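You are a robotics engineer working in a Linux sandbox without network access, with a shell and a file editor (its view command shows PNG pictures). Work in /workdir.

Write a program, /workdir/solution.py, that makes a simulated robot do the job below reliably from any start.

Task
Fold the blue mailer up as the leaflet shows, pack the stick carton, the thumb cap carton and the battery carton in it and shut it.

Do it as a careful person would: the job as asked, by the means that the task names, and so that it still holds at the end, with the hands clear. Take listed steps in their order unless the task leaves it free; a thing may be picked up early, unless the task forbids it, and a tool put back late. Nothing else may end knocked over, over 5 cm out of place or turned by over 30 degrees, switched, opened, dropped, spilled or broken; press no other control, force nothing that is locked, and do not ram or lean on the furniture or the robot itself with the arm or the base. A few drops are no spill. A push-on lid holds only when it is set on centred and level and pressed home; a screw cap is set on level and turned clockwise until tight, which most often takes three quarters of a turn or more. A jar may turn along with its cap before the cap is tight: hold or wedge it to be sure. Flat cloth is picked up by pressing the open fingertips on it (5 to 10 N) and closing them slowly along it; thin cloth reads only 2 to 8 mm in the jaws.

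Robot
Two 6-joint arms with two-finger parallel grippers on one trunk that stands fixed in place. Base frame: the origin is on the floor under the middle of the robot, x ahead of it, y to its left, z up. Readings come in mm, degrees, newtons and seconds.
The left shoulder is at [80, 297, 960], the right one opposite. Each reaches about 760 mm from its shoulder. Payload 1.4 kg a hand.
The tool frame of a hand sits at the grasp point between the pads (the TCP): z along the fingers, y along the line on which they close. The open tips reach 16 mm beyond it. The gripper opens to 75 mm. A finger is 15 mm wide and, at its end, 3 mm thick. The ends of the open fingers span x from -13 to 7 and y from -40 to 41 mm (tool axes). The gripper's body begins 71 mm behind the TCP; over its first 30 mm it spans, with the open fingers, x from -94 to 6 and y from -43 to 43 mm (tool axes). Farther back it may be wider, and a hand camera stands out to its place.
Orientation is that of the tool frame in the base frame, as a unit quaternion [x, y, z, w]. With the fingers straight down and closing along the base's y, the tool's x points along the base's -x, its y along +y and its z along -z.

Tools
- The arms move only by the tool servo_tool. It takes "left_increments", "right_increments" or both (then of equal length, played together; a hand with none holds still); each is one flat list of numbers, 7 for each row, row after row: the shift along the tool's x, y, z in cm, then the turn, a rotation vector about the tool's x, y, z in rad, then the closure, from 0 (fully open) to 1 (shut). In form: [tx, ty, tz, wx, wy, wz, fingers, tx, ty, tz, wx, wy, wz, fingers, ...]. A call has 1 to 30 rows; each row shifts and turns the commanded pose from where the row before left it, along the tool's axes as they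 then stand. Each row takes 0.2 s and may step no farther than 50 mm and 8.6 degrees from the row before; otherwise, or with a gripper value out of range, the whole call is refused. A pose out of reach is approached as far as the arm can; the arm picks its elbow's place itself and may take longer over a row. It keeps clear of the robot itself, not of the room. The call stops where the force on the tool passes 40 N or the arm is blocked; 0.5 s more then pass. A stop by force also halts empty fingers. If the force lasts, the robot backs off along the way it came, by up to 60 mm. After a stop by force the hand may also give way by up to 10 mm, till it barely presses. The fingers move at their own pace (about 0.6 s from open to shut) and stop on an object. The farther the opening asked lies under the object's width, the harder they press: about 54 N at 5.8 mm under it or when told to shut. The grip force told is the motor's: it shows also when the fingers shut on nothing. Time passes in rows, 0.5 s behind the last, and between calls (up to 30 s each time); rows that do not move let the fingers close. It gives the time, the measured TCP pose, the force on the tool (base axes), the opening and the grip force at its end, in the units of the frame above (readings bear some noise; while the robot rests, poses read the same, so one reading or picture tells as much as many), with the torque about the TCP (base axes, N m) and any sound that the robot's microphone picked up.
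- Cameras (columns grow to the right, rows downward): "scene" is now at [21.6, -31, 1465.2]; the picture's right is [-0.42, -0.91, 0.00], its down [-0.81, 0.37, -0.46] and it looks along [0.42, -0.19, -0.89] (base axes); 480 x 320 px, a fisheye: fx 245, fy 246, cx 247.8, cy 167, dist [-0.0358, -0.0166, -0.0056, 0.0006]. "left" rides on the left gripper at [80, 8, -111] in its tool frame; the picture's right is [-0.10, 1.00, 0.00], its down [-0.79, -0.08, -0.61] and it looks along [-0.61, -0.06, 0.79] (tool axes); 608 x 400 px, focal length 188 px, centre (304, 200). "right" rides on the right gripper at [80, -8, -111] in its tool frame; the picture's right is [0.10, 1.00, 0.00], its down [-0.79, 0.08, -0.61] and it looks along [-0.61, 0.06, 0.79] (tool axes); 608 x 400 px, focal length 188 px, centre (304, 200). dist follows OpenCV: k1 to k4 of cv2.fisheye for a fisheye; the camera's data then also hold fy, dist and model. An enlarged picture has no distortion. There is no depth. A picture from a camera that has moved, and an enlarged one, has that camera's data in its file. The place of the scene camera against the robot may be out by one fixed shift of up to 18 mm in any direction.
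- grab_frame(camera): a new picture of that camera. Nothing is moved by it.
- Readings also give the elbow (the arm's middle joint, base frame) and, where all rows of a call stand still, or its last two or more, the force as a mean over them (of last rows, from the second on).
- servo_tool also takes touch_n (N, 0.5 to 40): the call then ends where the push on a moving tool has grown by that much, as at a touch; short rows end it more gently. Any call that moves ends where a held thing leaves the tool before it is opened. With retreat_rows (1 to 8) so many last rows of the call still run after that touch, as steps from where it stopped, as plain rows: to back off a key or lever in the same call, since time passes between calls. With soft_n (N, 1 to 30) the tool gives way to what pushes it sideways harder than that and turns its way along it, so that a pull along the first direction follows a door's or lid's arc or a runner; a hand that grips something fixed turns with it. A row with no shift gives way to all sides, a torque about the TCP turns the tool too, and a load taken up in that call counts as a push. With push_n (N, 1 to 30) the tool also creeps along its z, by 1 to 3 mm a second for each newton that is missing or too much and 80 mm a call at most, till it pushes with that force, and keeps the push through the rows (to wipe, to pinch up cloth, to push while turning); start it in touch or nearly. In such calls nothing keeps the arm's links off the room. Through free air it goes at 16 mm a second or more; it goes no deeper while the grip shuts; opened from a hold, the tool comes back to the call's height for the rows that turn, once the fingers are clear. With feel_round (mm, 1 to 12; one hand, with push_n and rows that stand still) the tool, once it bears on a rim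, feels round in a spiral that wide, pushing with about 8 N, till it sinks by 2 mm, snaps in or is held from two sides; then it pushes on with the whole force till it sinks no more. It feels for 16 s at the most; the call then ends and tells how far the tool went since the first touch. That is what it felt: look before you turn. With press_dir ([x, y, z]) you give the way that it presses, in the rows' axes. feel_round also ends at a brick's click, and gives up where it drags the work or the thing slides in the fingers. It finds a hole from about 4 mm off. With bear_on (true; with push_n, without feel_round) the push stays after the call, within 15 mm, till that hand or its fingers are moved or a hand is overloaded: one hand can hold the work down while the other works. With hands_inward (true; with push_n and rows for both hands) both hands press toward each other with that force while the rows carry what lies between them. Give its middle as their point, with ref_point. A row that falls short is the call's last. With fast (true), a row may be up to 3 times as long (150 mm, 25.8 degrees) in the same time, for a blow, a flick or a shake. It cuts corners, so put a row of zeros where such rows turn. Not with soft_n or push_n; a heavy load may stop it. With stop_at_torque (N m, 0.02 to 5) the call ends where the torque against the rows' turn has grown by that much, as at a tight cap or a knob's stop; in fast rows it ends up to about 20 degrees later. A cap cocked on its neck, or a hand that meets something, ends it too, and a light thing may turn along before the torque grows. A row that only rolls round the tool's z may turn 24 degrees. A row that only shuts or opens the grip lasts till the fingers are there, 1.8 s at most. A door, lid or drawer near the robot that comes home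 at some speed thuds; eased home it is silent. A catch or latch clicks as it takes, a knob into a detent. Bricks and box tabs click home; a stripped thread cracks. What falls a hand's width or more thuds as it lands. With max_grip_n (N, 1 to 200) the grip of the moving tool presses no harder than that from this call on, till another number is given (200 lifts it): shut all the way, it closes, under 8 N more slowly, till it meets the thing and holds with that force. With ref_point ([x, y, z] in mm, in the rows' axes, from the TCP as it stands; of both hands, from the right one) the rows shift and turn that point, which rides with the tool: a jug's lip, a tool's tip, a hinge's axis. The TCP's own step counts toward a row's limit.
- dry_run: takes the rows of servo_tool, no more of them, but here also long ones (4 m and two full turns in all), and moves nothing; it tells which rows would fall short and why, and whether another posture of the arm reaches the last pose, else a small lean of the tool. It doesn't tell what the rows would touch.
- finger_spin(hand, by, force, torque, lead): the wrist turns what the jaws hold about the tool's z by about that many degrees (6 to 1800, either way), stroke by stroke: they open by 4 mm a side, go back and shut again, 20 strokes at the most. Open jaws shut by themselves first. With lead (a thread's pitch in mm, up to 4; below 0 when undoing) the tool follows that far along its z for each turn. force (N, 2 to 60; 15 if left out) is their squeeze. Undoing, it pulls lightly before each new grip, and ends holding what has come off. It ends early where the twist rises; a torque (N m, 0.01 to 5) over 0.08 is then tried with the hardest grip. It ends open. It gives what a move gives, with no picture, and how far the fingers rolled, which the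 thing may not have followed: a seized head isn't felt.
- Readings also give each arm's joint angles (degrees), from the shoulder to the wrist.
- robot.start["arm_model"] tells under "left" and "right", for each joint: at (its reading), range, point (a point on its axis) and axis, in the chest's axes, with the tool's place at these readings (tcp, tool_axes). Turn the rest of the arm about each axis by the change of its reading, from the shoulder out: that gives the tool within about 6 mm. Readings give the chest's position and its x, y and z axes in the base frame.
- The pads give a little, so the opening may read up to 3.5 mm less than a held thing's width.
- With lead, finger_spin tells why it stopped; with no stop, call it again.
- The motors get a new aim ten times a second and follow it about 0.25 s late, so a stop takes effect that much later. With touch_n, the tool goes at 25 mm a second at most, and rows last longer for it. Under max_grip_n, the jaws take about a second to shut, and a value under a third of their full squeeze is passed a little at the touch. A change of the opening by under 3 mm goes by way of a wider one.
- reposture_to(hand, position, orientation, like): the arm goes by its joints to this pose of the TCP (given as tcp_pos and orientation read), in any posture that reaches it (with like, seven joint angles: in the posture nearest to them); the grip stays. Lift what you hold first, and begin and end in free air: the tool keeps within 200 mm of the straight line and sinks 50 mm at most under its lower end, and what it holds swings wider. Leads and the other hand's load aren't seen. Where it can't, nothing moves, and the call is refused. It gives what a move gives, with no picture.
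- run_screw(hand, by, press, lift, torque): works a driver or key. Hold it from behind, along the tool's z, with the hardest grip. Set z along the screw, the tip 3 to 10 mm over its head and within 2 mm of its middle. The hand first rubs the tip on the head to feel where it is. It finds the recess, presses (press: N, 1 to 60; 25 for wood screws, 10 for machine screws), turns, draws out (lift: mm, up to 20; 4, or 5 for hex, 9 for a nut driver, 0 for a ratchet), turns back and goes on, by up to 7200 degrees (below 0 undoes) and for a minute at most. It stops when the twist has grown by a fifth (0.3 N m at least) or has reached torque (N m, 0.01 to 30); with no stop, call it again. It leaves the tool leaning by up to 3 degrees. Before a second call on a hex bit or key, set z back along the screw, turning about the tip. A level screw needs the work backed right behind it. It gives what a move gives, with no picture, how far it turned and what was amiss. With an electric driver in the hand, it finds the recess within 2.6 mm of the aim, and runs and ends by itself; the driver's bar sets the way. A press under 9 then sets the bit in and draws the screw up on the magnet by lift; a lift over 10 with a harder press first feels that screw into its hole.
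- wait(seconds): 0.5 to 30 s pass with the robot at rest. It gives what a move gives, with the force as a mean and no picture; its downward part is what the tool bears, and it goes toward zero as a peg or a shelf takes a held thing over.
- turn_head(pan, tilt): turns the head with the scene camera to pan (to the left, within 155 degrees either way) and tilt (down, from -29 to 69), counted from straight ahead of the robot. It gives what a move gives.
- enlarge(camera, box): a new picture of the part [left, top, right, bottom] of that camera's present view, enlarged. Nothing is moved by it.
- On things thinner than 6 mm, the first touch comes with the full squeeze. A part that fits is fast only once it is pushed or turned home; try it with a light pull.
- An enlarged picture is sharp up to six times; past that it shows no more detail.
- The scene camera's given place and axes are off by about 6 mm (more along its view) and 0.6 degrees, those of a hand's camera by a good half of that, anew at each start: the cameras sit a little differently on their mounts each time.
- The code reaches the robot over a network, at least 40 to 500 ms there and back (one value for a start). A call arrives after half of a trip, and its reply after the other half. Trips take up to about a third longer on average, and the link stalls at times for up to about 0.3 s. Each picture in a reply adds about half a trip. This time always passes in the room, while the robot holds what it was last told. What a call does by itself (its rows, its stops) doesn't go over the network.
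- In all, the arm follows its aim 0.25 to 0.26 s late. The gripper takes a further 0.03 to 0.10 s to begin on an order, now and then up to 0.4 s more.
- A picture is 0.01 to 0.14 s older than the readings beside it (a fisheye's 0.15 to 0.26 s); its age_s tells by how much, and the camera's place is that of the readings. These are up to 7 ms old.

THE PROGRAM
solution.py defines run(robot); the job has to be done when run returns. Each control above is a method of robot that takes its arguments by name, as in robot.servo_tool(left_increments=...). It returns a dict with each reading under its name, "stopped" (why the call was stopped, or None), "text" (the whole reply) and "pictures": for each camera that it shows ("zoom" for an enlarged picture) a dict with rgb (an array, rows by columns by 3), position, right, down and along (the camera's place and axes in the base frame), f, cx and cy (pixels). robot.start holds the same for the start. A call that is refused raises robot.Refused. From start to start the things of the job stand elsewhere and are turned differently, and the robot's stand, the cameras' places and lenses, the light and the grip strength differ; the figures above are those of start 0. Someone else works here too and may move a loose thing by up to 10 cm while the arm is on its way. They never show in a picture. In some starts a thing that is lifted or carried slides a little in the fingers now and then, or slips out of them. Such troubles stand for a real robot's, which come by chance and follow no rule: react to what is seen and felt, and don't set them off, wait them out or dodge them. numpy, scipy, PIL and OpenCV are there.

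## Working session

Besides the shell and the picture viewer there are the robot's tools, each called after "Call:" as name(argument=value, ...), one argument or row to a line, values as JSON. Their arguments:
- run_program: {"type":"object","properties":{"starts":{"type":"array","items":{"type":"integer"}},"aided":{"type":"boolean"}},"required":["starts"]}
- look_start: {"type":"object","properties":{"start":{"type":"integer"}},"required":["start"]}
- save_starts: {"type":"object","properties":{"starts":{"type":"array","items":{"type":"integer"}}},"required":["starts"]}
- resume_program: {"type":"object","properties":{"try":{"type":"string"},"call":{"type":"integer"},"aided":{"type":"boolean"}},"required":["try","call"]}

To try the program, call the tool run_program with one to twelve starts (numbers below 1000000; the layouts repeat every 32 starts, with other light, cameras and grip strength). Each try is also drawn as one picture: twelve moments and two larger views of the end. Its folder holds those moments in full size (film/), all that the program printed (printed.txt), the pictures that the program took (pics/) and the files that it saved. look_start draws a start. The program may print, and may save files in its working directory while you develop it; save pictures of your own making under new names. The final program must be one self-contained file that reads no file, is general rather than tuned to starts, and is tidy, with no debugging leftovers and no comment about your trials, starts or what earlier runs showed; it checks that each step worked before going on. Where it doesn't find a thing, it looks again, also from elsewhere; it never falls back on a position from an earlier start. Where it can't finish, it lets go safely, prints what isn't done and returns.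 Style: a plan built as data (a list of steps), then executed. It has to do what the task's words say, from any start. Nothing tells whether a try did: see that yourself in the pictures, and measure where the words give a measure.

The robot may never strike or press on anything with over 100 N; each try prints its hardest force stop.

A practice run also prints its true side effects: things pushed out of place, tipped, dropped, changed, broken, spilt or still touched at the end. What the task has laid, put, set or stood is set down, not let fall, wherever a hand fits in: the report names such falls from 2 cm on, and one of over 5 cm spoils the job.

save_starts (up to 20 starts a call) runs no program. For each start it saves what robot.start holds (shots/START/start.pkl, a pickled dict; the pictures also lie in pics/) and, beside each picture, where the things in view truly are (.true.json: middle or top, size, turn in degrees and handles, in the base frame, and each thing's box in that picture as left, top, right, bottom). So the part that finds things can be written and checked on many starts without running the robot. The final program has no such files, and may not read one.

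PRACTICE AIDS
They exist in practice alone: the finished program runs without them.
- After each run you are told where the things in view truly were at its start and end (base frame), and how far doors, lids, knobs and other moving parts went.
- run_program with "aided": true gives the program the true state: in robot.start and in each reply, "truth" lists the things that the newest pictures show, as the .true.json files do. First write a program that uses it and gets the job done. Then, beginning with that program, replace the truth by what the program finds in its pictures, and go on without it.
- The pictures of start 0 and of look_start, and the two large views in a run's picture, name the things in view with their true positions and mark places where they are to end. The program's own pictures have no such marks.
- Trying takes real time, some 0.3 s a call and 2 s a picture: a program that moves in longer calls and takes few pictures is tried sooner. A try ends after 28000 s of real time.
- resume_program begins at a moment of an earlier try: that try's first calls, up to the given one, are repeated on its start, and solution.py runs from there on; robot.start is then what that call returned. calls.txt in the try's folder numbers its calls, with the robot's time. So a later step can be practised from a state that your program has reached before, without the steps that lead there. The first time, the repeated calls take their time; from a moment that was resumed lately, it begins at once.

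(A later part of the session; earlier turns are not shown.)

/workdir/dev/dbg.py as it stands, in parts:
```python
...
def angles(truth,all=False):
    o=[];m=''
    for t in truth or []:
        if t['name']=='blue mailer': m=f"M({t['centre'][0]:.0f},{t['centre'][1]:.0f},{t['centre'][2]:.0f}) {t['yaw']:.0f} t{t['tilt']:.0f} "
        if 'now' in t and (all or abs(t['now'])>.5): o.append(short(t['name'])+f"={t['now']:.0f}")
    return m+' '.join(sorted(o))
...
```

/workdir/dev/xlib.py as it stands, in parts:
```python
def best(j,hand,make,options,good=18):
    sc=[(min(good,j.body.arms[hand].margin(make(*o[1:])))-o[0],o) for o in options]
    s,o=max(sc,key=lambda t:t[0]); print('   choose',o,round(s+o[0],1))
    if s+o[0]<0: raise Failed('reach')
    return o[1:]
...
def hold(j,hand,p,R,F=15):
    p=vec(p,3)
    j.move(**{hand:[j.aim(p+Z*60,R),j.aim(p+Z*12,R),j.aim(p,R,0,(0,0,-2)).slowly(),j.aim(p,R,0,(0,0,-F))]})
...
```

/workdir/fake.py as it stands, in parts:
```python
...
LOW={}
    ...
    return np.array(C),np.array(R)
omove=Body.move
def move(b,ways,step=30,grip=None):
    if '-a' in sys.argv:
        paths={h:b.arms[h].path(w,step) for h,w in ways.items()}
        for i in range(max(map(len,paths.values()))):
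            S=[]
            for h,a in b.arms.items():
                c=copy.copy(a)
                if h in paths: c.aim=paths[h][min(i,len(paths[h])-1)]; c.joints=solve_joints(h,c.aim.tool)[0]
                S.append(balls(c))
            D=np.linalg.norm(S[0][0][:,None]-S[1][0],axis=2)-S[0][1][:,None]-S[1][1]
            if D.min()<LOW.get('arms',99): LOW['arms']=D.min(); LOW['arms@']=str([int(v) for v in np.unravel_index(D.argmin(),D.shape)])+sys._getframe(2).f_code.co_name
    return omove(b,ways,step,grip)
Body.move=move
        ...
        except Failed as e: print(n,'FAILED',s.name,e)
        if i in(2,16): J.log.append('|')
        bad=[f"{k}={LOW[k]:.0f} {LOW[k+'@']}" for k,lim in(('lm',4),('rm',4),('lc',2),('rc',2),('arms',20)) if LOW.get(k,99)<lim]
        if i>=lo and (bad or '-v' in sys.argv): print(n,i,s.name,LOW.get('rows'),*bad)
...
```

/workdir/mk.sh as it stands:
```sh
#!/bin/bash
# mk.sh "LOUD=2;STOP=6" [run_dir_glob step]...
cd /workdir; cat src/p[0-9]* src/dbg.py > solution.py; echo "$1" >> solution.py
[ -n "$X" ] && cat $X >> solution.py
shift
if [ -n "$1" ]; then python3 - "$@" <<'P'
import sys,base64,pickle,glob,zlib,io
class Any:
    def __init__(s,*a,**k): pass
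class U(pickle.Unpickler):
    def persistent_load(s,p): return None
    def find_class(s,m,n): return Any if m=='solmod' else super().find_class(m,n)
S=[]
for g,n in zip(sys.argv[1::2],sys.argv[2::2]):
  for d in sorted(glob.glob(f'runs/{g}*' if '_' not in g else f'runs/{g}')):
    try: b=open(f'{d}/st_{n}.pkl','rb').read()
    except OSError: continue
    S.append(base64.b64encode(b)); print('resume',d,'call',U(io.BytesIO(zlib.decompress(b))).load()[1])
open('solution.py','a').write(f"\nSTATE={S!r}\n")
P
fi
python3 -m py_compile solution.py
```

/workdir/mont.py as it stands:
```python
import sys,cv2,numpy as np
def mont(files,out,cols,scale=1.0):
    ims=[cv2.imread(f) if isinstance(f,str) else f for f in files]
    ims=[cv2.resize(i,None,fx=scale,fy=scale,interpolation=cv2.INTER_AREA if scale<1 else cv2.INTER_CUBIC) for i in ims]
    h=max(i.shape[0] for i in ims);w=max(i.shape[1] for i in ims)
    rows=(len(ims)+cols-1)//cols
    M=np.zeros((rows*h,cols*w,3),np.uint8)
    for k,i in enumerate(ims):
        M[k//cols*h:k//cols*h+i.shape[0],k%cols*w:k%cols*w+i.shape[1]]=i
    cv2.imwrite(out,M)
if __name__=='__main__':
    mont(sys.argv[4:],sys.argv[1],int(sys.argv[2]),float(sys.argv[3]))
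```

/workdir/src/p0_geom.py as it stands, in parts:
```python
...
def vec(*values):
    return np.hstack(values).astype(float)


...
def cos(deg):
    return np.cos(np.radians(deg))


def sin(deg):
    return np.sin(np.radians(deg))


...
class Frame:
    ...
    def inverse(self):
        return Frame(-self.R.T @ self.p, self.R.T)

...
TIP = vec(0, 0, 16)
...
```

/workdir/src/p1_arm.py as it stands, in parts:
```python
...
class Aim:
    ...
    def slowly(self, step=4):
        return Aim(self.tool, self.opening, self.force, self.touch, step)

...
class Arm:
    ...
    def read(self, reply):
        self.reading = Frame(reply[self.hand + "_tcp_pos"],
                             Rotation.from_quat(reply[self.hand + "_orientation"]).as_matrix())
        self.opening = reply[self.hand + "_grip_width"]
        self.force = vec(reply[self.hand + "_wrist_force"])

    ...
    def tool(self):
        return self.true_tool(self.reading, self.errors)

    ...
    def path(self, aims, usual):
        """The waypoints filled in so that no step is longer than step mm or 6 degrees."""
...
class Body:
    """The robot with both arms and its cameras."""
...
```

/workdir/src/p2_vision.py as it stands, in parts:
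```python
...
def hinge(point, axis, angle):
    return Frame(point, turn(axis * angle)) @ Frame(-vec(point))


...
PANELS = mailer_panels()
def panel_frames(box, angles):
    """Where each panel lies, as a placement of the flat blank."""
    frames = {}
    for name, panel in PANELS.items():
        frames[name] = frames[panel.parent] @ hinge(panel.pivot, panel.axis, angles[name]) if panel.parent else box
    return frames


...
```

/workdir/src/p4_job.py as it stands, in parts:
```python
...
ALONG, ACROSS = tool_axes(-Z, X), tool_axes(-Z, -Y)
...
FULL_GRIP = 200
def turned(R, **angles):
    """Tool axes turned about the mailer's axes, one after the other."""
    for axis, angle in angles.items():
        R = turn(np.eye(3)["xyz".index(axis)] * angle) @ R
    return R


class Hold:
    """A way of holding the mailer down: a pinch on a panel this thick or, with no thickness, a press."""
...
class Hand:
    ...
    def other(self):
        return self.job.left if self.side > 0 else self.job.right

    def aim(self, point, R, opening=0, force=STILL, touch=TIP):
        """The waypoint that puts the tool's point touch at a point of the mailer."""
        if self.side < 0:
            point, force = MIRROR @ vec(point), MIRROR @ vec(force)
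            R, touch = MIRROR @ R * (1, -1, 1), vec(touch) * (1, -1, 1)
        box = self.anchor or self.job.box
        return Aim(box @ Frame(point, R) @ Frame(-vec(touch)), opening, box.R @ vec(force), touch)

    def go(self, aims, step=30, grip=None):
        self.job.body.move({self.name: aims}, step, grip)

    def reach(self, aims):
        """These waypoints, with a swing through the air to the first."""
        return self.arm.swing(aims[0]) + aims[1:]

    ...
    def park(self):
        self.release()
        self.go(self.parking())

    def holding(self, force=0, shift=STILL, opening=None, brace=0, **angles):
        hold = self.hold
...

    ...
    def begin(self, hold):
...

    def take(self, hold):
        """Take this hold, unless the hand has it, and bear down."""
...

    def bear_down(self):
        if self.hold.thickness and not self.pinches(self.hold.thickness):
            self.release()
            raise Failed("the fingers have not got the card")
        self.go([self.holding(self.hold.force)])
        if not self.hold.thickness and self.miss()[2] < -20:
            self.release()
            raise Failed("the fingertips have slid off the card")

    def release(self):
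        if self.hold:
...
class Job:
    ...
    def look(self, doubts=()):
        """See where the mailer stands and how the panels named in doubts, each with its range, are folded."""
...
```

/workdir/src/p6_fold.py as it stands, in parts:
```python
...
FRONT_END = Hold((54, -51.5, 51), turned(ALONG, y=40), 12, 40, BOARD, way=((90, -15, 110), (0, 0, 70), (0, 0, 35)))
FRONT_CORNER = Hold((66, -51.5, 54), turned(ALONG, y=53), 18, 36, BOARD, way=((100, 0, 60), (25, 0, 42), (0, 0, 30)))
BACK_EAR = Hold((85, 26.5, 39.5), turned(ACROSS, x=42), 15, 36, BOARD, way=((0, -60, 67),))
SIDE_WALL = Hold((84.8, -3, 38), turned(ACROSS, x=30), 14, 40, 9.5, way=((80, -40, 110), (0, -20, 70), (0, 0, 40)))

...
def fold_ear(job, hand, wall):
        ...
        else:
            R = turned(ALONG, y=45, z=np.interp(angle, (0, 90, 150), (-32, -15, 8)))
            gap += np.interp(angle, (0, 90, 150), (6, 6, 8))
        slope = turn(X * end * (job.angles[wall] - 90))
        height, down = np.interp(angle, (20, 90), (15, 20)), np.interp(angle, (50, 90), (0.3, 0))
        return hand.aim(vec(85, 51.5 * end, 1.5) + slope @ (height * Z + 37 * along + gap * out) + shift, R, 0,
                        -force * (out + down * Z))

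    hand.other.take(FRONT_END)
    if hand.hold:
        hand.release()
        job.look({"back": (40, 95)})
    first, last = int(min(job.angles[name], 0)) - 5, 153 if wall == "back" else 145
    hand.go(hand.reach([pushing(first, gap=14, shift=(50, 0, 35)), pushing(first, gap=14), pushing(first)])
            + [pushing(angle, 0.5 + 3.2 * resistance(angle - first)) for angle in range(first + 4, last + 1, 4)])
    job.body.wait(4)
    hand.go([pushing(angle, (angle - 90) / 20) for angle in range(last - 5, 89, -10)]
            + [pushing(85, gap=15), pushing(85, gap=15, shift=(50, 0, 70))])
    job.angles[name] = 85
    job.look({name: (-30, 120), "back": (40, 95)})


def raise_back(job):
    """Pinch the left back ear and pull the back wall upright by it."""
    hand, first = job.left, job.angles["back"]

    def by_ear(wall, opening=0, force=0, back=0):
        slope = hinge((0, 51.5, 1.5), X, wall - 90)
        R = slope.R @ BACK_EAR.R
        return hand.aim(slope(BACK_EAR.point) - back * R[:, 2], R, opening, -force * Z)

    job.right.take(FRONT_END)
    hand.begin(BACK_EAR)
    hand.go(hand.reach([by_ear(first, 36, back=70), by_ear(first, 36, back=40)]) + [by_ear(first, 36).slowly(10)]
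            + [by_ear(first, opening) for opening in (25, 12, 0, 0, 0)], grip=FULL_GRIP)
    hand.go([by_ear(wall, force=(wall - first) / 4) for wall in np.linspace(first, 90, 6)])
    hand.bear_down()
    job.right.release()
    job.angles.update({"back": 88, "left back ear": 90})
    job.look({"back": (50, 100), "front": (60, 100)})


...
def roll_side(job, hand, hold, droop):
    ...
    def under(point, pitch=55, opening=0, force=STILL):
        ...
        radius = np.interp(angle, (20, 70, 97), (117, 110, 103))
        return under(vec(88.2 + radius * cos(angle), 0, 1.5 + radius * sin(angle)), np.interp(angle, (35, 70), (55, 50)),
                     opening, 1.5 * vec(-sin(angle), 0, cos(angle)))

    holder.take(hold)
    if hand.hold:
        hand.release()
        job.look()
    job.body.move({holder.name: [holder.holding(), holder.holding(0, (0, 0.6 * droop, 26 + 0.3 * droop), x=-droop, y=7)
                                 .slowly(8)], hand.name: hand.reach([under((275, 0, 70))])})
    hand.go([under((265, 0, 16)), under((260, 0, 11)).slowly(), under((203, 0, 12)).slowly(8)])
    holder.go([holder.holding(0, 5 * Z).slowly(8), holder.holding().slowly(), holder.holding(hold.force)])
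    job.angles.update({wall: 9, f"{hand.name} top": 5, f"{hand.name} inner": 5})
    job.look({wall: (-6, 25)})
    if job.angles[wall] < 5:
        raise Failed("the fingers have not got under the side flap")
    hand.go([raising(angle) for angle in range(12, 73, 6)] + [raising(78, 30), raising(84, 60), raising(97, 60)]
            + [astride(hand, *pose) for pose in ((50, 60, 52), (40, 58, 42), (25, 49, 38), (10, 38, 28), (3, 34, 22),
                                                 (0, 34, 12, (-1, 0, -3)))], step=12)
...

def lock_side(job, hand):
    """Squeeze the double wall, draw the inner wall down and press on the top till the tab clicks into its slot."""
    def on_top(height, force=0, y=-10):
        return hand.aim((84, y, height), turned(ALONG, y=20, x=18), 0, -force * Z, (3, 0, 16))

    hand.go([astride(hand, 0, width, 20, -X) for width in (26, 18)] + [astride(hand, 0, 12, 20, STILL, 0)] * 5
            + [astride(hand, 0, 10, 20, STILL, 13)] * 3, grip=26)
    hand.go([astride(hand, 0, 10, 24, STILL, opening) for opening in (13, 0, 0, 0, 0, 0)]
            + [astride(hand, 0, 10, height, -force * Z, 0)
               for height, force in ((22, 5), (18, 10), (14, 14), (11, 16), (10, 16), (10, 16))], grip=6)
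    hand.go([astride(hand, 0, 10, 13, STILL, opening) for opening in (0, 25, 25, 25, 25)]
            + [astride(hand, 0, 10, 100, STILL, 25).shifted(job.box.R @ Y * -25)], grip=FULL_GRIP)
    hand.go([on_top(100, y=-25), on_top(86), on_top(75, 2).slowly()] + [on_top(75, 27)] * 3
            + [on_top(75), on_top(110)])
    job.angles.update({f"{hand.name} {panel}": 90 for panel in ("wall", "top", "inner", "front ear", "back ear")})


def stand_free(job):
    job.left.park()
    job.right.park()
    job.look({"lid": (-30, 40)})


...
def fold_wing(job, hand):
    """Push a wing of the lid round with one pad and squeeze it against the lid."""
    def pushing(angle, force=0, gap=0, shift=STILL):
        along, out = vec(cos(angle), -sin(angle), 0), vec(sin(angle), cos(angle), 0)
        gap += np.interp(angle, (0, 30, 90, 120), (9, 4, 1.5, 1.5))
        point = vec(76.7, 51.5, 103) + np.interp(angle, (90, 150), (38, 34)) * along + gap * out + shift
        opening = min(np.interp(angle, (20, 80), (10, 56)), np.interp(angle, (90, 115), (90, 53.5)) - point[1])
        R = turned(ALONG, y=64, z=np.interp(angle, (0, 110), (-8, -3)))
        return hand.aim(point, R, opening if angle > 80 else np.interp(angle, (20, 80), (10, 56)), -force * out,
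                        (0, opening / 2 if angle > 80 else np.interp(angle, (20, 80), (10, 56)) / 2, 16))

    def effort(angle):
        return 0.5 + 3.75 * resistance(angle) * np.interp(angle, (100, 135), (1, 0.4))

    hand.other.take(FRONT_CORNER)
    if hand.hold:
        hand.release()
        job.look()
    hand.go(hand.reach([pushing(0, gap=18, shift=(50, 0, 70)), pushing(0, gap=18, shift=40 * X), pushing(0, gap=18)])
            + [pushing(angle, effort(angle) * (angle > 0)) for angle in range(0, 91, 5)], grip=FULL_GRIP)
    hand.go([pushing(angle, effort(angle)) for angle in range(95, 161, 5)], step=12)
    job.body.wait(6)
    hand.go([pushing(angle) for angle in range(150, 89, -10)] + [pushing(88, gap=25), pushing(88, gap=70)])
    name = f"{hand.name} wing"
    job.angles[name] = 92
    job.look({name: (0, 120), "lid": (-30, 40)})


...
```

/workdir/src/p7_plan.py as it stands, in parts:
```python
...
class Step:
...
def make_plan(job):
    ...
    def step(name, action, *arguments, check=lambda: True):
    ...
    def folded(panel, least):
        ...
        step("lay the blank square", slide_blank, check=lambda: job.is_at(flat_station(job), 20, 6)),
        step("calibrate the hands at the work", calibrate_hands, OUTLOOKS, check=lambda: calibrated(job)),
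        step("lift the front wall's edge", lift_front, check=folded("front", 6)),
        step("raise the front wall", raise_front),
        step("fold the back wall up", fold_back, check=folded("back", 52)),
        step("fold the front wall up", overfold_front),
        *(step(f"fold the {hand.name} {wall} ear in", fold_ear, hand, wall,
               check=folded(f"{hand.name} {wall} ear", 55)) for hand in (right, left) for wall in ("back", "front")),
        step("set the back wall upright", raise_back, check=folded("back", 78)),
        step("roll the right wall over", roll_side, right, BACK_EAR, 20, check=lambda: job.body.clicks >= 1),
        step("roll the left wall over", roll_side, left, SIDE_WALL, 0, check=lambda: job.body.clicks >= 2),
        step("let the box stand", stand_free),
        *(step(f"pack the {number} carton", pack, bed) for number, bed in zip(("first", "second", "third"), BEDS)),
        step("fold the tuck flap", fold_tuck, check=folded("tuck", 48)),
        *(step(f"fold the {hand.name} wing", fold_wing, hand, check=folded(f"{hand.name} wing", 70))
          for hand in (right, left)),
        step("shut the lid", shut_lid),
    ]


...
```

View /workdir/runs/094_start21/film.png

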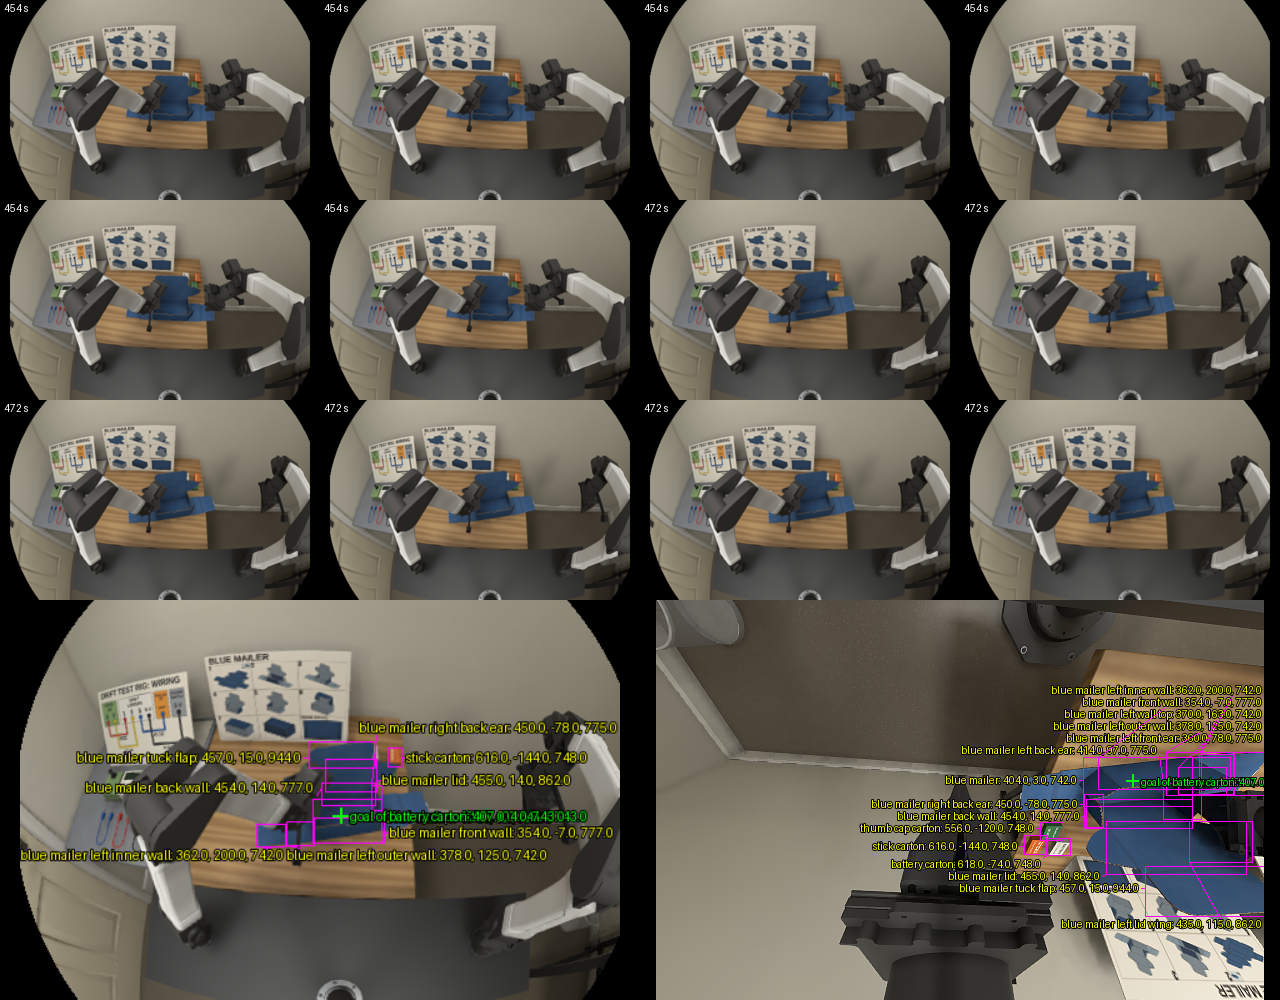

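```bash
cd /workdir; python3 - <<'E'
p='src/p6_fold.py'; s=open(p).read()
s=s.replace('''holder.holding(0, (0, 0.6 * droop, 26 + 0.3 * droop), x=-droop, y=7)
                                 .slowly(8)], hand.name: hand.reach([under((275, 0, 70))])})
    hand.go([under((265, 0, 16)), under((260, 0, 11)).slowly(), under((203, 0, 12)).slowly(8)])''','''holder.holding(0, 32 * Z, y=7, z=-droop / 5).slowly(8)],
                   hand.name: hand.reach([under((275, 0, 70))])})
    hand.go([under((265, 0, 16)), under((260, 0, 11)).slowly(), under((203, 0, 12)).slowly(8)])''')
open(p,'w').write(s)
E
./mk.sh "LOUD=3;TRIES=1" 092 14
```

```text
resume runs/092_start21 call 169
```

Call:
resume_program(
  try="092_start21",
  call=169,
  aided=true,
)

```text
start 21: the program ran to its end; ended at 504 s after 28 calls; force stops 0; side effects: spares box left back ear is still touched; spares box left dust is still touched; picture: runs/095_start21/film.png
truly, at the start (base frame, mm): blue mailer middle [283.0, 149.0, 741.0], turned -88.0 degrees; stick carton middle [270.0, -143.0, 748.0], turned 121.0 degrees; blue mailer inside top [287.0, 150.0, 743.0], turned -88.0 degrees; thumb cap carton middle [556.0, -120.0, 748.0], turned 6.0 degrees; battery carton middle [453.0, -123.0, 748.0], turned 61.0 degrees; blue mailer back wall middle [370.0, 153.0, 741.0], turned to -0.0 degrees (shut 90.0, open 0.0); blue mailer front wall middle [196.0, 146.0, 741.0], turned to -0.0 degrees (shut 90.0, open 0.0); blue mailer left outer wall middle [277.0, 273.0, 741.0], turned to -0.0 degrees (shut 90.0, open 0.0); blue mailer left back ear middle [364.0, 261.0, 741.0], turned to 0.0 degrees (shut 90.0, open 0.0); blue mailer right outer wall middle [288.0, 25.0, 741.0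], turned to -0.0 degrees (shut 90.0, open 0.0); blue mailer right back ear middle [373.0, 45.0, 741.0], turned to 0.0 degrees (shut 90.0, open 0.0); blue mailer left front ear middle [193.0, 253.0, 741.0], turned to -0.0 degrees (shut 90.0, open 0.0); blue mailer right front ear middle [202.0, 38.0, 741.0], turned to -0.0 degrees (shut 90.0, open 0.0); blue mailer left wall top middle [276.0, 312.0, 741.0], turned to -0.0 degrees (shut 90.0, open 0.0); blue mailer lid middle [455.0, 157.0, 741.0], turned to -0.0 degrees (shut 90.0, open 0.0); blue mailer right wall top middle [290.0, -13.0, 741.0], turned to -0.0 degrees (shut 90.0, open 0.0)
truly, at the end (base frame, mm): blue mailer middle [401.0, 8.0, 742.0], turned -83.0 degrees; stick carton middle [616.0, -144.0, 748.0], turned 0.0 degrees; blue mailer inside top [405.0, 9.0, 743.0], turned -83.0 degrees; thumb cap carton middle [556.0, -120.0, 748.0], turned 6.0 degrees; battery carton middle [618.0, -74.0, 748.0], turned 0.0 degrees; blue mailer left back ear middle [419.0, 98.0, 775.0], turned to 83.5 degrees (shut 90.0, open 0.0); blue mailer left front ear middle [353.0, 85.0, 780.0], turned to 97.0 degrees (shut 90.0, open 0.0); blue mailer right inner wall middle [414.0, -99.0, 817.0], turned to 70.4 degrees (shut 90.0, open 0.0); blue mailer left outer wall middle [387.0, 131.0, 742.0], turned to 0.4 degrees (shut 90.0, open 0.0); blue mailer right lid wing middle [463.0, -89.0, 862.0], turned to -1.4 degrees (shut 90.0, open 0.0); blue mailer left lid wing middle [440.0, 116.0, 862.0], turned to -1.5 degrees (shut 90.0, open 0.0); blue mailer right wall top middle [417.0, -128.0, 797.0], turned to 34.4 degrees (shut 90.0, open 0.0); blue mailer left wall top middle [383.0, 170.0, 742.0], turned to 0.4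 degrees (shut 90.0, open 0.0); blue mailer right front ear middle [372.0, -88.0, 780.0], turned to 72.0 degrees (shut 90.0, open 0.0); blue mailer back wall middle [452.0, 14.0, 777.0], turned to 91.3 degrees (shut 90.0, open 0.0); blue mailer right back ear middle [439.0, -74.0, 775.0], turned to 87.1 degrees (shut 90.0, open 0.0)
truly, parts that move: blue mailer back wall turns from 90 (shut) to 0 (open) degrees: -0 at the start, -0 to 91.3 on the way, 91.3 at the end; blue mailer front wall turns from 90 (shut) to 0 (open) degrees: -0 at the start, -0 to 91.9 on the way, 71.9 at the end; blue mailer left outer wall turns from 90 (shut) to 0 (open) degrees: -0 at the start, -0 to 1.5 on the way, 0.4 at the end; blue mailer left back ear turns from 90 (shut) to 0 (open) degrees: 0 at the start, 0 to 90.5 on the way, 83.5 at the end; blue mailer right outer wall turns from 90 (shut) to 0 (open) degrees: -0 at the start, -0 to 90.3 on the way, 46.9 at the end; blue mailer right back ear turns from 90 (shut) to 0 (open) degrees: 0 at the start, 0 to 90 on the way, 87.1 at the end; blue mailer left front ear turns from 90 (shut) to 0 (open) degrees: -0 at the start, -0 to 97.3 on the way, 97 at the end; blue mailer right front ear turns from 90 (shut) to 0 (open) degrees: -0 at the start, -0 to 90.8 on the way, 72 at the end
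14 roll the right wall over its check failed
```

```bash
cd /workdir; cat runs/095*/log.txt; ls runs/095*/pics/*.png | wc -l
```

```text
      172 l bear_down  [ 0. -1. -5.] F [-1.  2.  9.] w2.1 M(390,12,0) BW=91 FW=92 LBE=90 LFE=97 RFE=49
      176 r roll_side  [ 1. -2. -0.] F [ 2.  0. -2.] w0.0 M(395,7,7) t13 BW=77 LBE=87 ROW=4
      179 l roll_side  [-1. -3. -4.] F [ 2. -2. 15.] w2.1 M(396,5,6) BW=91 FW=84 LBE=83 RIW=6 ROW=12 RWT=7
    look 180 e(1,4,1) ROW=7/12 mis0
      184 r roll_side  [ 0. -2. -3.] F [ 2. -2.  2.] w34.1 M(405,6,10) FW=72 RBE=89 RFE=89 RIW=97 ROW=89 RWT=63
      187 r lock_side  [-1. -3. -3.] F [-1.  2. -2.] w13.0 M(404,7,9) RIW=118 RWT=58
      190 r lock_side  [ 0. -8. -6.] F [-1. -1. 18.] w9.1 M(403,7,8) 
      193 r lock_side  [0. 3. 1.] F [ 1.  1. -2.] w25.2 M(401,8,7) RFE=74 RIW=70 ROW=50 RWT=34
      197 r lock_side  [-0. -1.  3.] F [ 0.  0. -2.] w0.0 M(401,8,7) ROW=47
  ! check 197 M(401,8,7) 
14 roll the right wall over c197 149s its check failed M(401,8,7) 
10
```

```bash
cd /workdir; python3 mont.py m.png 3 0.8 $(ls runs/095*/pics/*zoom.png | tail -9)
```

```text
(no output)
```

View /workdir/m.png

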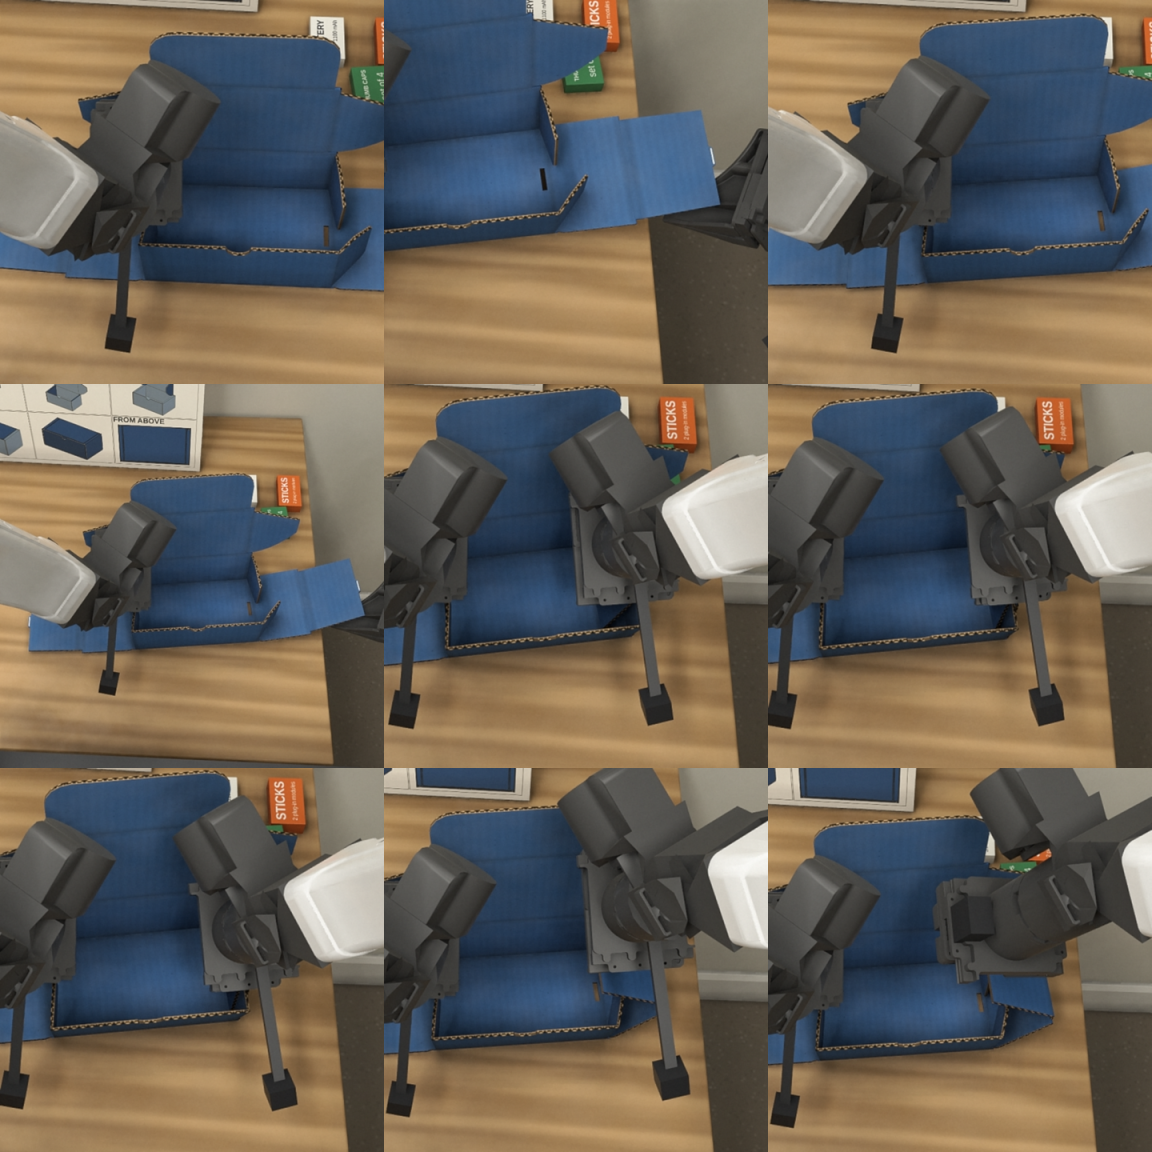

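```bash
cd /workdir
python3 - <<'E'
p='src/p4_job.py'; s=open(p).read()
s=s.replace('''    def bear_down(self):''','''    def relieve(self, hold, doubts=()):
        """Have the other hand take this hold, so that this hand is free."""
        self.other.take(hold)
        if self.hold:
            self.release()
            self.job.look(doubts)

    def bear_down(self):''')
open(p,'w').write(s)
p='src/p6_fold.py'; s=open(p).read()
s=s.replace('''    hand.other.take(FRONT_END)
    if hand.hold:
        hand.release()
        job.look({"back": (40, 95)})
''','''    hand.relieve(FRONT_END, {"back": (40, 95)})
''')
s=s.replace('''    hand.other.take(FRONT_CORNER)
    if hand.hold:
        hand.release()
        job.look()
''','''    hand.relieve(FRONT_CORNER)
''')
a=s.index('def raise_back('); b=s.index('def lock_side(')
s=s[:a]+'''def raise_back(job, hand):
    """Pinch a back ear and pull the back wall upright by it."""
    def by_ear(wall, opening=0, force=0, back=0):
        slope = hinge((0, 51.5, 1.5), X, wall - 90)
        R = slope.R @ BACK_EAR.R
        return hand.aim(slope(BACK_EAR.point) - back * R[:, 2], R, opening, -force * Z)

    hand.relieve(FRONT_END, {"back": (40, 95)})
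    first = job.angles["back"]
    hand.begin(BACK_EAR)
    hand.go(hand.reach([by_ear(first, 36, back=70), by_ear(first, 36, back=40)]) + [by_ear(first, 36).slowly(10)]
            + [by_ear(first, opening) for opening in (25, 12, 0, 0, 0)], grip=FULL_GRIP)
    hand.go([by_ear(wall, force=(wall - first) / 4) for wall in np.linspace(first, 90, 6)])
    hand.bear_down()
    hand.other.release()
    job.angles.update({"back": 88, f"{hand.name} back ear": 90})
    job.look({"back": (50, 100), "front": (60, 100)})


def side_axes(pitch):
    return turned(ACROSS, x=25 + np.interp(pitch, (0, 50), (5, 0)), y=pitch)


def under_side(hand, angle, opening=0, force=1.5, out=0, up=0):
    """A fingertip under the side flap, which is raised by this angle."""
    radius = np.interp(angle, (20, 70, 97), (116, 110, 103))
    return hand.aim((88.2 + radius * cos(angle) + out, -3, 1.5 + radius * sin(angle) + up),
                    side_axes(np.interp(angle, (35, 70), (55, 50))), opening,
                    force * vec(-sin(angle), 0, cos(angle)), (0, opening / 2, 16))


def way_under_side(hand):
    return [under_side(hand, 5, 0, 0, out, up) for out, up in ((72, 60), (62, 5), (57, 0))]


def astride(hand, pitch, width, height, force=(-3, 0, -2), opening=None):
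    """The fingers astride the side wall, this far apart, the outer pad on its outside."""
    return hand.aim((89.7, 0, height), side_axes(pitch), width if opening is None else opening, force,
                    (0, -width / 2, 16))


def loosen_side(job, hand, hold):
    """While the other hand lifts the mailer, get under the side flap; bend it up so that it stays off the table."""
    holder, wall = hand.other, f"{hand.name} wall"
    hand.relieve(hold)
    above, low, lowest = way_under_side(hand)
    job.body.move({holder.name: [holder.holding(), holder.holding(0, 30 * Z, y=8).slowly(8)],
                   hand.name: hand.reach([above])})
    hand.go([low, lowest.slowly(), under_side(hand, 5, 0, 0).slowly(8)])
    holder.go([holder.holding(0, 5 * Z).slowly(8), holder.holding().slowly(), holder.holding(hold.force)])
    job.angles[wall] = 12
    job.look({wall: (0, 25)})
    hand.go([under_side(hand, angle) for angle in range(12, 61, 6)], step=12)
    hand.go([under_side(hand, angle, 0, 0) for angle in range(50, 9, -10)] + [low, above])
    job.angles[wall] = 25
    job.look({wall: (0, 50)})


def roll_side(job, hand, hold):
    """Raise the outer wall and roll the inner wall down over the ears."""
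    hand.relieve(hold)
    above, low, lowest = way_under_side(hand)
    hand.go(hand.reach([above, low]) + [lowest.slowly(), under_side(hand, 5, 0, 0).slowly(12)])
    hand.go([under_side(hand, angle) for angle in range(12, 73, 6)]
            + [under_side(hand, *pose) for pose in ((78, 30), (84, 60), (97, 60))]
            + [astride(hand, *pose) for pose in ((50, 60, 52), (40, 58, 42), (25, 49, 38), (10, 38, 28), (3, 34, 22),
                                                 (0, 34, 12, (-1, 0, -3)))], step=12)
    lock_side(job, hand)


'''+s[b:]
s=s.replace('''    job.left.park()
    job.right.park()
''','''    job.right.park()
    job.left.park()
''')
open(p,'w').write(s)
p='src/p7_plan.py'; s=open(p).read()
a=s.index('        step("set the back wall upright"'); b=s.index('        step("let the box stand"')
s=s[:a]+'''        step("loosen the left side flap", loosen_side, left, FRONT_END, check=folded("left wall", 14)),
        step("set the back wall upright", raise_back, right, check=folded("back", 78)),
        step("roll the left wall over", roll_side, left, BACK_EAR, check=lambda: job.body.clicks >= 1),
        step("loosen the right side flap", loosen_side, right, SIDE_WALL, check=folded("right wall", 14)),
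        step("roll the right wall over", roll_side, right, SIDE_WALL, check=lambda: job.body.clicks >= 2),
'''+s[b:]
open(p,'w').write(s)
E
sed -i 's/i in(2,16)/i in(2,18)/' fake.py; python3 fake.py 21 11 4 10 16 -a 9:25; ./mk.sh "LOUD=2;TRIES=1" 092 11
```

```text
21 15 roll the left wall over 140 arms=20 [34, 34]roll_side
21 17 roll the right wall over 119 arms=17 [34, 34]roll_side
21 c:w(494, -174) c:g(560, -174) c:o(614, -102) | |
11 15 roll the left wall over 140 arms=20 [34, 34]roll_side
11 17 roll the right wall over 119 arms=17 [34, 34]roll_side
11 c:o(502, -300) c:w(496, -228) | |
4 15 roll the left wall over 140 arms=20 [34, 34]roll_side
4 17 roll the right wall over 119 arms=17 [34, 34]roll_side
4 c:o(514, -168) d:g(567, -77) c:g(580, -168) d:w(610, 11) c:w(646, -168) | |
10 17 roll the right wall over 119 arms=18 [34, 34]roll_side
10 c:o(512, -88) c:w(584, -88) d:g(564, 22) c:g(650, -88) | |
16 17 roll the right wall over 119 arms=18 [34, 34]roll_side
16 c:w(588, -270) | | d:o(609, -187)
resume runs/092_start21 call 148
```

Call:
resume_program(
  try="092_start21",
  call=148,
  aided=true,
)

```text
start 21: the program ran to its end; ended at 524 s after 45 calls; force stops 0; side effects: spares box right back ear is still touched; spares box right dust is still touched; picture: runs/096_start21/film.png
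truly, at the start (base frame, mm): blue mailer middle [283.0, 149.0, 741.0], turned -88.0 degrees; stick carton middle [270.0, -143.0, 748.0], turned 121.0 degrees; blue mailer inside top [287.0, 150.0, 743.0], turned -88.0 degrees; thumb cap carton middle [556.0, -120.0, 748.0], turned 6.0 degrees; battery carton middle [453.0, -123.0, 748.0], turned 61.0 degrees; blue mailer back wall middle [370.0, 153.0, 741.0], turned to -0.0 degrees (shut 90.0, open 0.0); blue mailer front wall middle [196.0, 146.0, 741.0], turned to -0.0 degrees (shut 90.0, open 0.0); blue mailer left outer wall middle [277.0, 273.0, 741.0], turned to -0.0 degrees (shut 90.0, open 0.0); blue mailer left back ear middle [364.0, 261.0, 741.0], turned to 0.0 degrees (shut 90.0, open 0.0); blue mailer right outer wall middle [288.0, 25.0, 741.0], turned to -0.0 degrees (shut 90.0, open 0.0); blue mailer right back ear middle [373.0, 45.0, 741.0], turned to 0.0 degrees (shut 90.0, open 0.0); blue mailer left front ear middle [193.0, 253.0, 741.0], turned to -0.0 degrees (shut 90.0, open 0.0); blue mailer right front ear middle [202.0, 38.0, 741.0], turned to -0.0 degrees (shut 90.0, open 0.0); blue mailer left wall top middle [276.0, 312.0, 741.0], turned to -0.0 degrees (shut 90.0, open 0.0); blue mailer lid middle [455.0, 157.0, 741.0], turned to -0.0 degrees (shut 90.0, open 0.0); blue mailer right wall top middle [290.0, -13.0, 741.0], turned to -0.0 degrees (shut 90.0, open 0.0)
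truly, at the end (base frame, mm): blue mailer middle [412.0, 6.0, 742.0], turned -97.0 degrees; stick carton middle [616.0, -144.0, 748.0], turned 0.0 degrees; blue mailer inside top [416.0, 6.0, 743.0], turned -97.0 degrees; thumb cap carton middle [556.0, -120.0, 748.0], turned 6.0 degrees; battery carton middle [618.0, -74.0, 748.0], turned 0.0 degrees; blue mailer right back ear middle [429.0, -84.0, 775.0], turned to 84.4 degrees (shut 90.0, open 0.0); blue mailer right front ear middle [367.0, -73.0, 779.0], turned to 92.6 degrees (shut 90.0, open 0.0); blue mailer right outer wall middle [396.0, -117.0, 742.0], turned to 0.4 degrees (shut 90.0, open 0.0); blue mailer left wall top middle [423.0, 91.0, 813.0], turned to 78.6 degrees (shut 90.0, open 0.0); blue mailer right lid wing middle [452.0, -103.0, 862.0], turned to -1.5 degrees (shut 90.0, open 0.0); blue mailer left lid wing middle [468.0, 101.0, 862.0], turned to 19.9 degrees (shut 90.0, open 0.0); blue mailer left front ear middle [389.0, 95.0, 779.0], turned to 89.9 degrees (shut 90.0, open 0.0); blue mailer right wall top middle [391.0, -156.0, 742.0], turned to 0.9 degrees (shut 90.0, open 0.0); blue mailer back wall middle [463.0, 0.0, 777.0], turned to 90.2 degrees (shut 90.0, open 0.0); blue mailer left inner wall middle [422.0, 87.0, 779.0], turned to 100.7 degrees (shut 90.0, open 0.0); blue mailer left outer wall middle [423.0, 94.0, 777.0], turned to 89.7 degrees (shut 90.0, open 0.0)
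truly, parts that move: blue mailer back wall turns from 90 (shut) to 0 (open) degrees: -0 at the start, -0 to 90.2 on the way, 90.2 at the end; blue mailer front wall turns from 90 (shut) to 0 (open) degrees: -0 at the start, -0 to 92.8 on the way, 80.6 at the end; blue mailer left outer wall turns from 90 (shut) to 0 (open) degrees: -0 at the start, -0 to 90.4 on the way, 89.7 at the end; blue mailer left back ear turns from 90 (shut) to 0 (open) degrees: 0 at the start, 0 to 141.5 on the way, 89.5 at the end; blue mailer right outer wall turns from 90 (shut) to 0 (open) degrees: -0 at the start, -0 to 3.7 on the way, 0.4 at the end; blue mailer right back ear turns from 90 (shut) to 0 (open) degrees: 0 at the start, 0 to 138.1 on the way, 84.4 at the end; blue mailer left front ear turns from 90 (shut) to 0 (open) degrees: -0 at the start, -12.2 to 167.7 on the way, 89.9 at the end; blue mailer right front ear turns from 90 (shut) to 0 (open) degrees: -0 at the start, -28.7 to 160.1 on the way, 92.6 at the end
15 roll the left wall over its check failed
```

```bash
cd /workdir; cat runs/096*/log.txt; ls runs/096*/pics/*.png | wc -l
```

```text
      149 r take  [ 0. -3. -1.] F [ 1. -1.  2.] w2.6 M(388,12,1) BW=65 FW=91 LFE=-4 RBE=80 RFE=93
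      150 r bear_down  [ 2. -3. -4.] F [ 2. -1. 14.] w2.6 M(388,12,1) 
      151 l release  [-0. -0.  0.] F [-1. -0. -2.] w24.7 M(389,12,0) LFE=-12
    look 152 e(1,2,1) BW=66/65 mis1155
      154 l fold_ear  [ 2. 10.  7.] F [ 1. -1.  1.] w0.0 M(389,12,0) BW=48 LBE=141
      156 l fold_ear  [ 0. -2. -0.] F [-1.  1. -1.] w0.0 M(389,12,0) LBE=82
    look 157 e(1,3,1) LBE=83/82 BW=66/48 mis1171
11 fold the left back ear in c157 98s  M(389,12,0) 
      158 r bear_down  [ 2. -3. -3.] F [-0. -3. 13.] w2.6 M(389,12,0) 
      160 l fold_ear  [ -7. -15.   3.] F [ 2. -0.  2.] w0.0 M(390,12,0) BW=64 LFE=168
      162 l fold_ear  [-1. -2. -1.] F [-0.  2. -2.] w0.0 M(390,12,0) LFE=98
    look 163 e(1,3,1) LFE=97/98 BW=66/64 mis1172
12 fold the left front ear in c163 151s  M(390,12,0) 
      164 r bear_down  [ 0. -3. -3.] F [ 1. -2. 12.] w2.6 M(390,12,0) 
      166 l loosen_side  [-0. -5.  1.] F [-0. -1. -2.] w0.0 M(392,14,0) t12 FW=81 ROW=4
      167 r loosen_side  [ 1. -0. -3.] F [ 2.  0. 13.] w2.6 M(396,9,0) FW=90 LIW=6 LOW=11 LWT=6 ROW=1
    look 168 e(0,3,1) LOW=11/11 mis1152
      169 l loosen_side  [-3. -2.  4.] F [ 1.  2. -1.] w0.0 M(396,9,0) LOW=59
      170 l loosen_side  [-1. -1.  1.] F [-0. -0. -2.] w0.0 M(396,9,0) LIW=1 LWT=1
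    look 171 e(0,2,1) LOW=25/59 mis1144
13 loosen the left side flap c171 215s  M(396,9,0) 
      173 l take  [ 2. -2. -1.] F [2. 0. 3.] w2.6 M(397,9,0) LOW=25
      174 l bear_down  [ 4. -3. -4.] F [ 2. -1. 12.] w2.6 M(397,9,0) 
      175 r release  [-1.  2. -0.] F [-1.  1. -1.] w24.7 M(397,9,0) 
    look 176 e(-1,2,1) BW=66/65 mis1137
      177 r raise_back  [ 2. -1. -2.] F [ 1. -1.  2.] w2.1 M(397,10,0) RBE=90
      178 r raise_back  [ 1. -1. -1.] F [-0.  0.  6.] w2.1 M(398,10,0) BW=88
      179 r bear_down  [ 2. -3. -4.] F [ 0. -1. 14.] w2.1 M(398,10,0) 
      180 l release  [-3. -3.  4.] F [-1. -0. -2.] w24.7 M(398,10,0) 
    look 181 e(1,0,1) BW=89/89 FW=90/90 mis81
14 set the back wall upright c181 308s  M(398,10,0) 
      182 r bear_down  [ 0. -1. -4.] F [-0.  0. 12.] w2.1 M(398,10,0) 
      184 l roll_side  [ 0. -3. -1.] F [ 1. -1. -0.] w0.0 M(398,10,0) 
   >> 186 stopped in row 9 (left hand): the held thing left the tool; the commanded pose is now the measured one
      187 l roll_side  [ 4. 11. 11.] F [6. 0. 5.] w34.6 M(418,8,-11) FW=86 LBE=90 LFE=90 LIW=60 LOW=90 LWT=98 RBE=80
   >> 188 stopped in row 10 (left hand): the held thing left the tool; the commanded pose is now the measured one
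      189 l lock_side  [0. 0. 3.] F [ 4. -2.  5.] w13.0 M(413,6,-8) FW=81 LIW=110 LWT=69 RBE=84
      190 l lock_side  [ 1. -1.  5.] F [ 2. -0. 23.] w11.7 M(412,6,-7) LIW=105 LWT=76
      191 l lock_side  [-0. -1. -1.] F [-1.  1. -1.] w25.2 M(412,6,-7) LLW=20 LWT=72
      193 l lock_side  [-1. -0.  3.] F [ 0.  1. -3.] w0.0 M(412,6,-7) LIW=101 LWT=79
  ! check 193 M(412,6,-7) 
15 roll the left wall over c193 396s its check failed M(412,6,-7) 
8
```

```bash
cd /workdir; python3 - <<'E'
s=open('fake.py').read()
s=s.replace('''omove=Body.move''','''def cloud(w):
    P=[]
    out=[(7,16),(-6,16),(-27,-7),(-50,-33),(-70,-47),(-97,-55),(-97,-71),(7,-71),(7,16)]
    for (a,b) in zip(out,out[1:]):
        for k in np.linspace(0,1,6):
            x,z=np.array(a)+(np.array(b)-np.array(a))*k; th=np.interp(-z,(-16,10,45,65),(3,9,20,28))
            if x<-60: P+=[(x,y,z) for y in(-43,-20,0,20,43)]
            else: P+=[(x,s*(w/2+t),z) for s in(1,-1) for t in(0,th)]
    P+=[(x,y,z) for x in(-94,-60,-30,6) for y in(-43,-20,0,20,43) for z in(-71,-86,-101)]
    P+=[(88+a,b,-124+c) for a in(-17,17) for b in(-22,22) for c in(-17,17)]
    return np.array(P,float)
def card_gap(tool,w,names):
    Fr=panel_frames(J.box,J.angles); C=tool(cloud(w)); best=(99,'')
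    for n in names:
        L=Fr[n].inverse()(C); O=PANELS[n].outline
        d=np.array([max(0,-cv2.pointPolygonTest(O,(float(p[0]),float(p[1])),True)) if abs(p[2])<40 else 99 for p in L])
        D=np.hypot(d,np.maximum(np.abs(L[:,2]-1.5)-1.5,0)); D=np.where((d==0)&(L[:,2]<3)&(L[:,2]>-25),L[:,2]-3,D)
        if D.min()<best[0]: best=(D.min(),f"{n} pt{cloud(w)[D.argmin()].round()} tip{J.box.inverse()(tool(TIP)).round()}")
    return best
omove=Body.move''')
s=s.replace('''    return omove(b,ways,step,grip)''','''    if '-w' in sys.argv and J.angles['back']>50:
        for h,w in ways.items():
            for aim in b.arms[h].path(w,step):
                d,t=card_gap(aim.tool,aim.opening,('lid','tuck','left wing','right wing'))
                if d<LOW.get('card',99): LOW['card']=d; LOW['card@']=h+' '+t+' '+sys._getframe(2).f_code.co_name
    return omove(b,ways,step,grip)''')
s=s.replace("('arms',20))","('arms',20),('card',12))")
open('fake.py','w').write(s)
E
time python3 fake.py 21 -w -v 9:21
```

```text
21 9 fold the right back ear in 68 card=-1 right right wing pt[-97.  43. -55.] tip[56. 38. 30.] fold_ear
21 10 fold the right front ear in 69
21 11 fold the left back ear in 106 card=-1 left left wing pt[-97. -43. -55.] tip[-56.  38.  30.] fold_ear
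21 12 fold the left front ear in 68
21 13 loosen the left side flap 83
21 14 set the back wall upright 105 card=-1 right lid pt[-97.  20. -55.] tip[85. 45. 47.] raise_back
21 15 roll the left wall over 140 card=-1 left left wing pt[-97.   0. -55.] tip[-67.   0.  61.] roll_side
21 16 loosen the right side flap 120 card=4 right lid pt[-97.  20. -55.] tip[85. 26. 40.] release
21 17 roll the right wall over 119 card=-1 right right wing pt[-97.   0. -55.] tip[67.  0. 61.] roll_side
21 18 let the box stand 46 card=10 left lid pt[-97. -43. -55.] tip[-85.  -3.  38.] release
21 19 pack the first carton 94 card=-28 right right wing pt[-62.   0. -41.] tip[156.  50.  70.] pack
21 20 pack the second carton 96 card=-0 right lid pt[  7. -52. -71.] tip[30.  2. 10.] pack
21 21 pack the third carton 96 card=-26 right right wing pt[-36. -11. -17.] tip[143.  62.  90.] pack
21 c:w(494, -174) c:g(560, -174) c:o(614, -102) | |
real	0m7.474s
user	0m6.953s
sys	0m0.224s
```

```bash
cd /workdir; python3 - <<'E'
p='src/p6_fold.py'; s=open(p).read()
s=s.replace('x=25 + np.interp(pitch, (0, 50), (5, 0)), y=pitch','x=np.interp(pitch, (50, 55), (37, 28)), y=pitch')
s=s.replace('return hand.aim((89.7, 0, height)','return hand.aim((89.7, -4, height)')
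s=s.replace('BACK_EAR = Hold((85, 26.5, 39.5), turned(ACROSS, x=42)','BACK_EAR = Hold((85, 26.5, 39.5), turned(ACROSS, x=46)')
s=s.replace('SIDE_WALL = Hold((84.8, -3, 38), turned(ACROSS, x=30)','SIDE_WALL = Hold((84.8, -3, 38), turned(ACROSS, x=37)')
open(p,'w').write(s)
E
python3 fake.py 21 10 4 18 -w -a 13:18
```

```text
21 14 set the back wall upright 101 card=7 right lid pt[-97.  20. -55.] tip[85. 45. 47.] raise_back
21 15 roll the left wall over 138 arms=18 [34, 34]roll_side
21 17 roll the right wall over 120 arms=16 [34, 34]roll_side
21 c:w(494, -174) c:g(560, -174) c:o(614, -102) | |
10 14 set the back wall upright 102 card=7 right lid pt[-97.  20. -55.] tip[85. 45. 47.] raise_back
10 15 roll the left wall over 138 arms=18 [34, 34]roll_side
10 17 roll the right wall over 120 arms=18 [34, 34]roll_side
10 c:o(512, -88) c:w(584, -88) d:g(564, 22) c:g(650, -88) | |
4 14 set the back wall upright 101 card=7 right lid pt[-97.  20. -55.] tip[85. 45. 47.] raise_back
4 15 roll the left wall over 138 arms=18 [34, 34]roll_side
4 17 roll the right wall over 120 arms=17 [34, 34]roll_side
4 c:o(514, -168) d:g(567, -77) c:g(580, -168) d:w(610, 11) c:w(646, -168) | |
18 FAILED clear the cartons away there is no room for the cartons
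18 14 set the back wall upright 97 card=7 right lid pt[-97.  20. -55.] tip[85. 45. 47.] raise_back
18 c:o(586, -94) | |
```

```bash
cd /workdir; ./mk.sh "LOUD=2;TRIES=1;STOP=19" 096 14
```

```text
resume runs/096_start21 call 171
```

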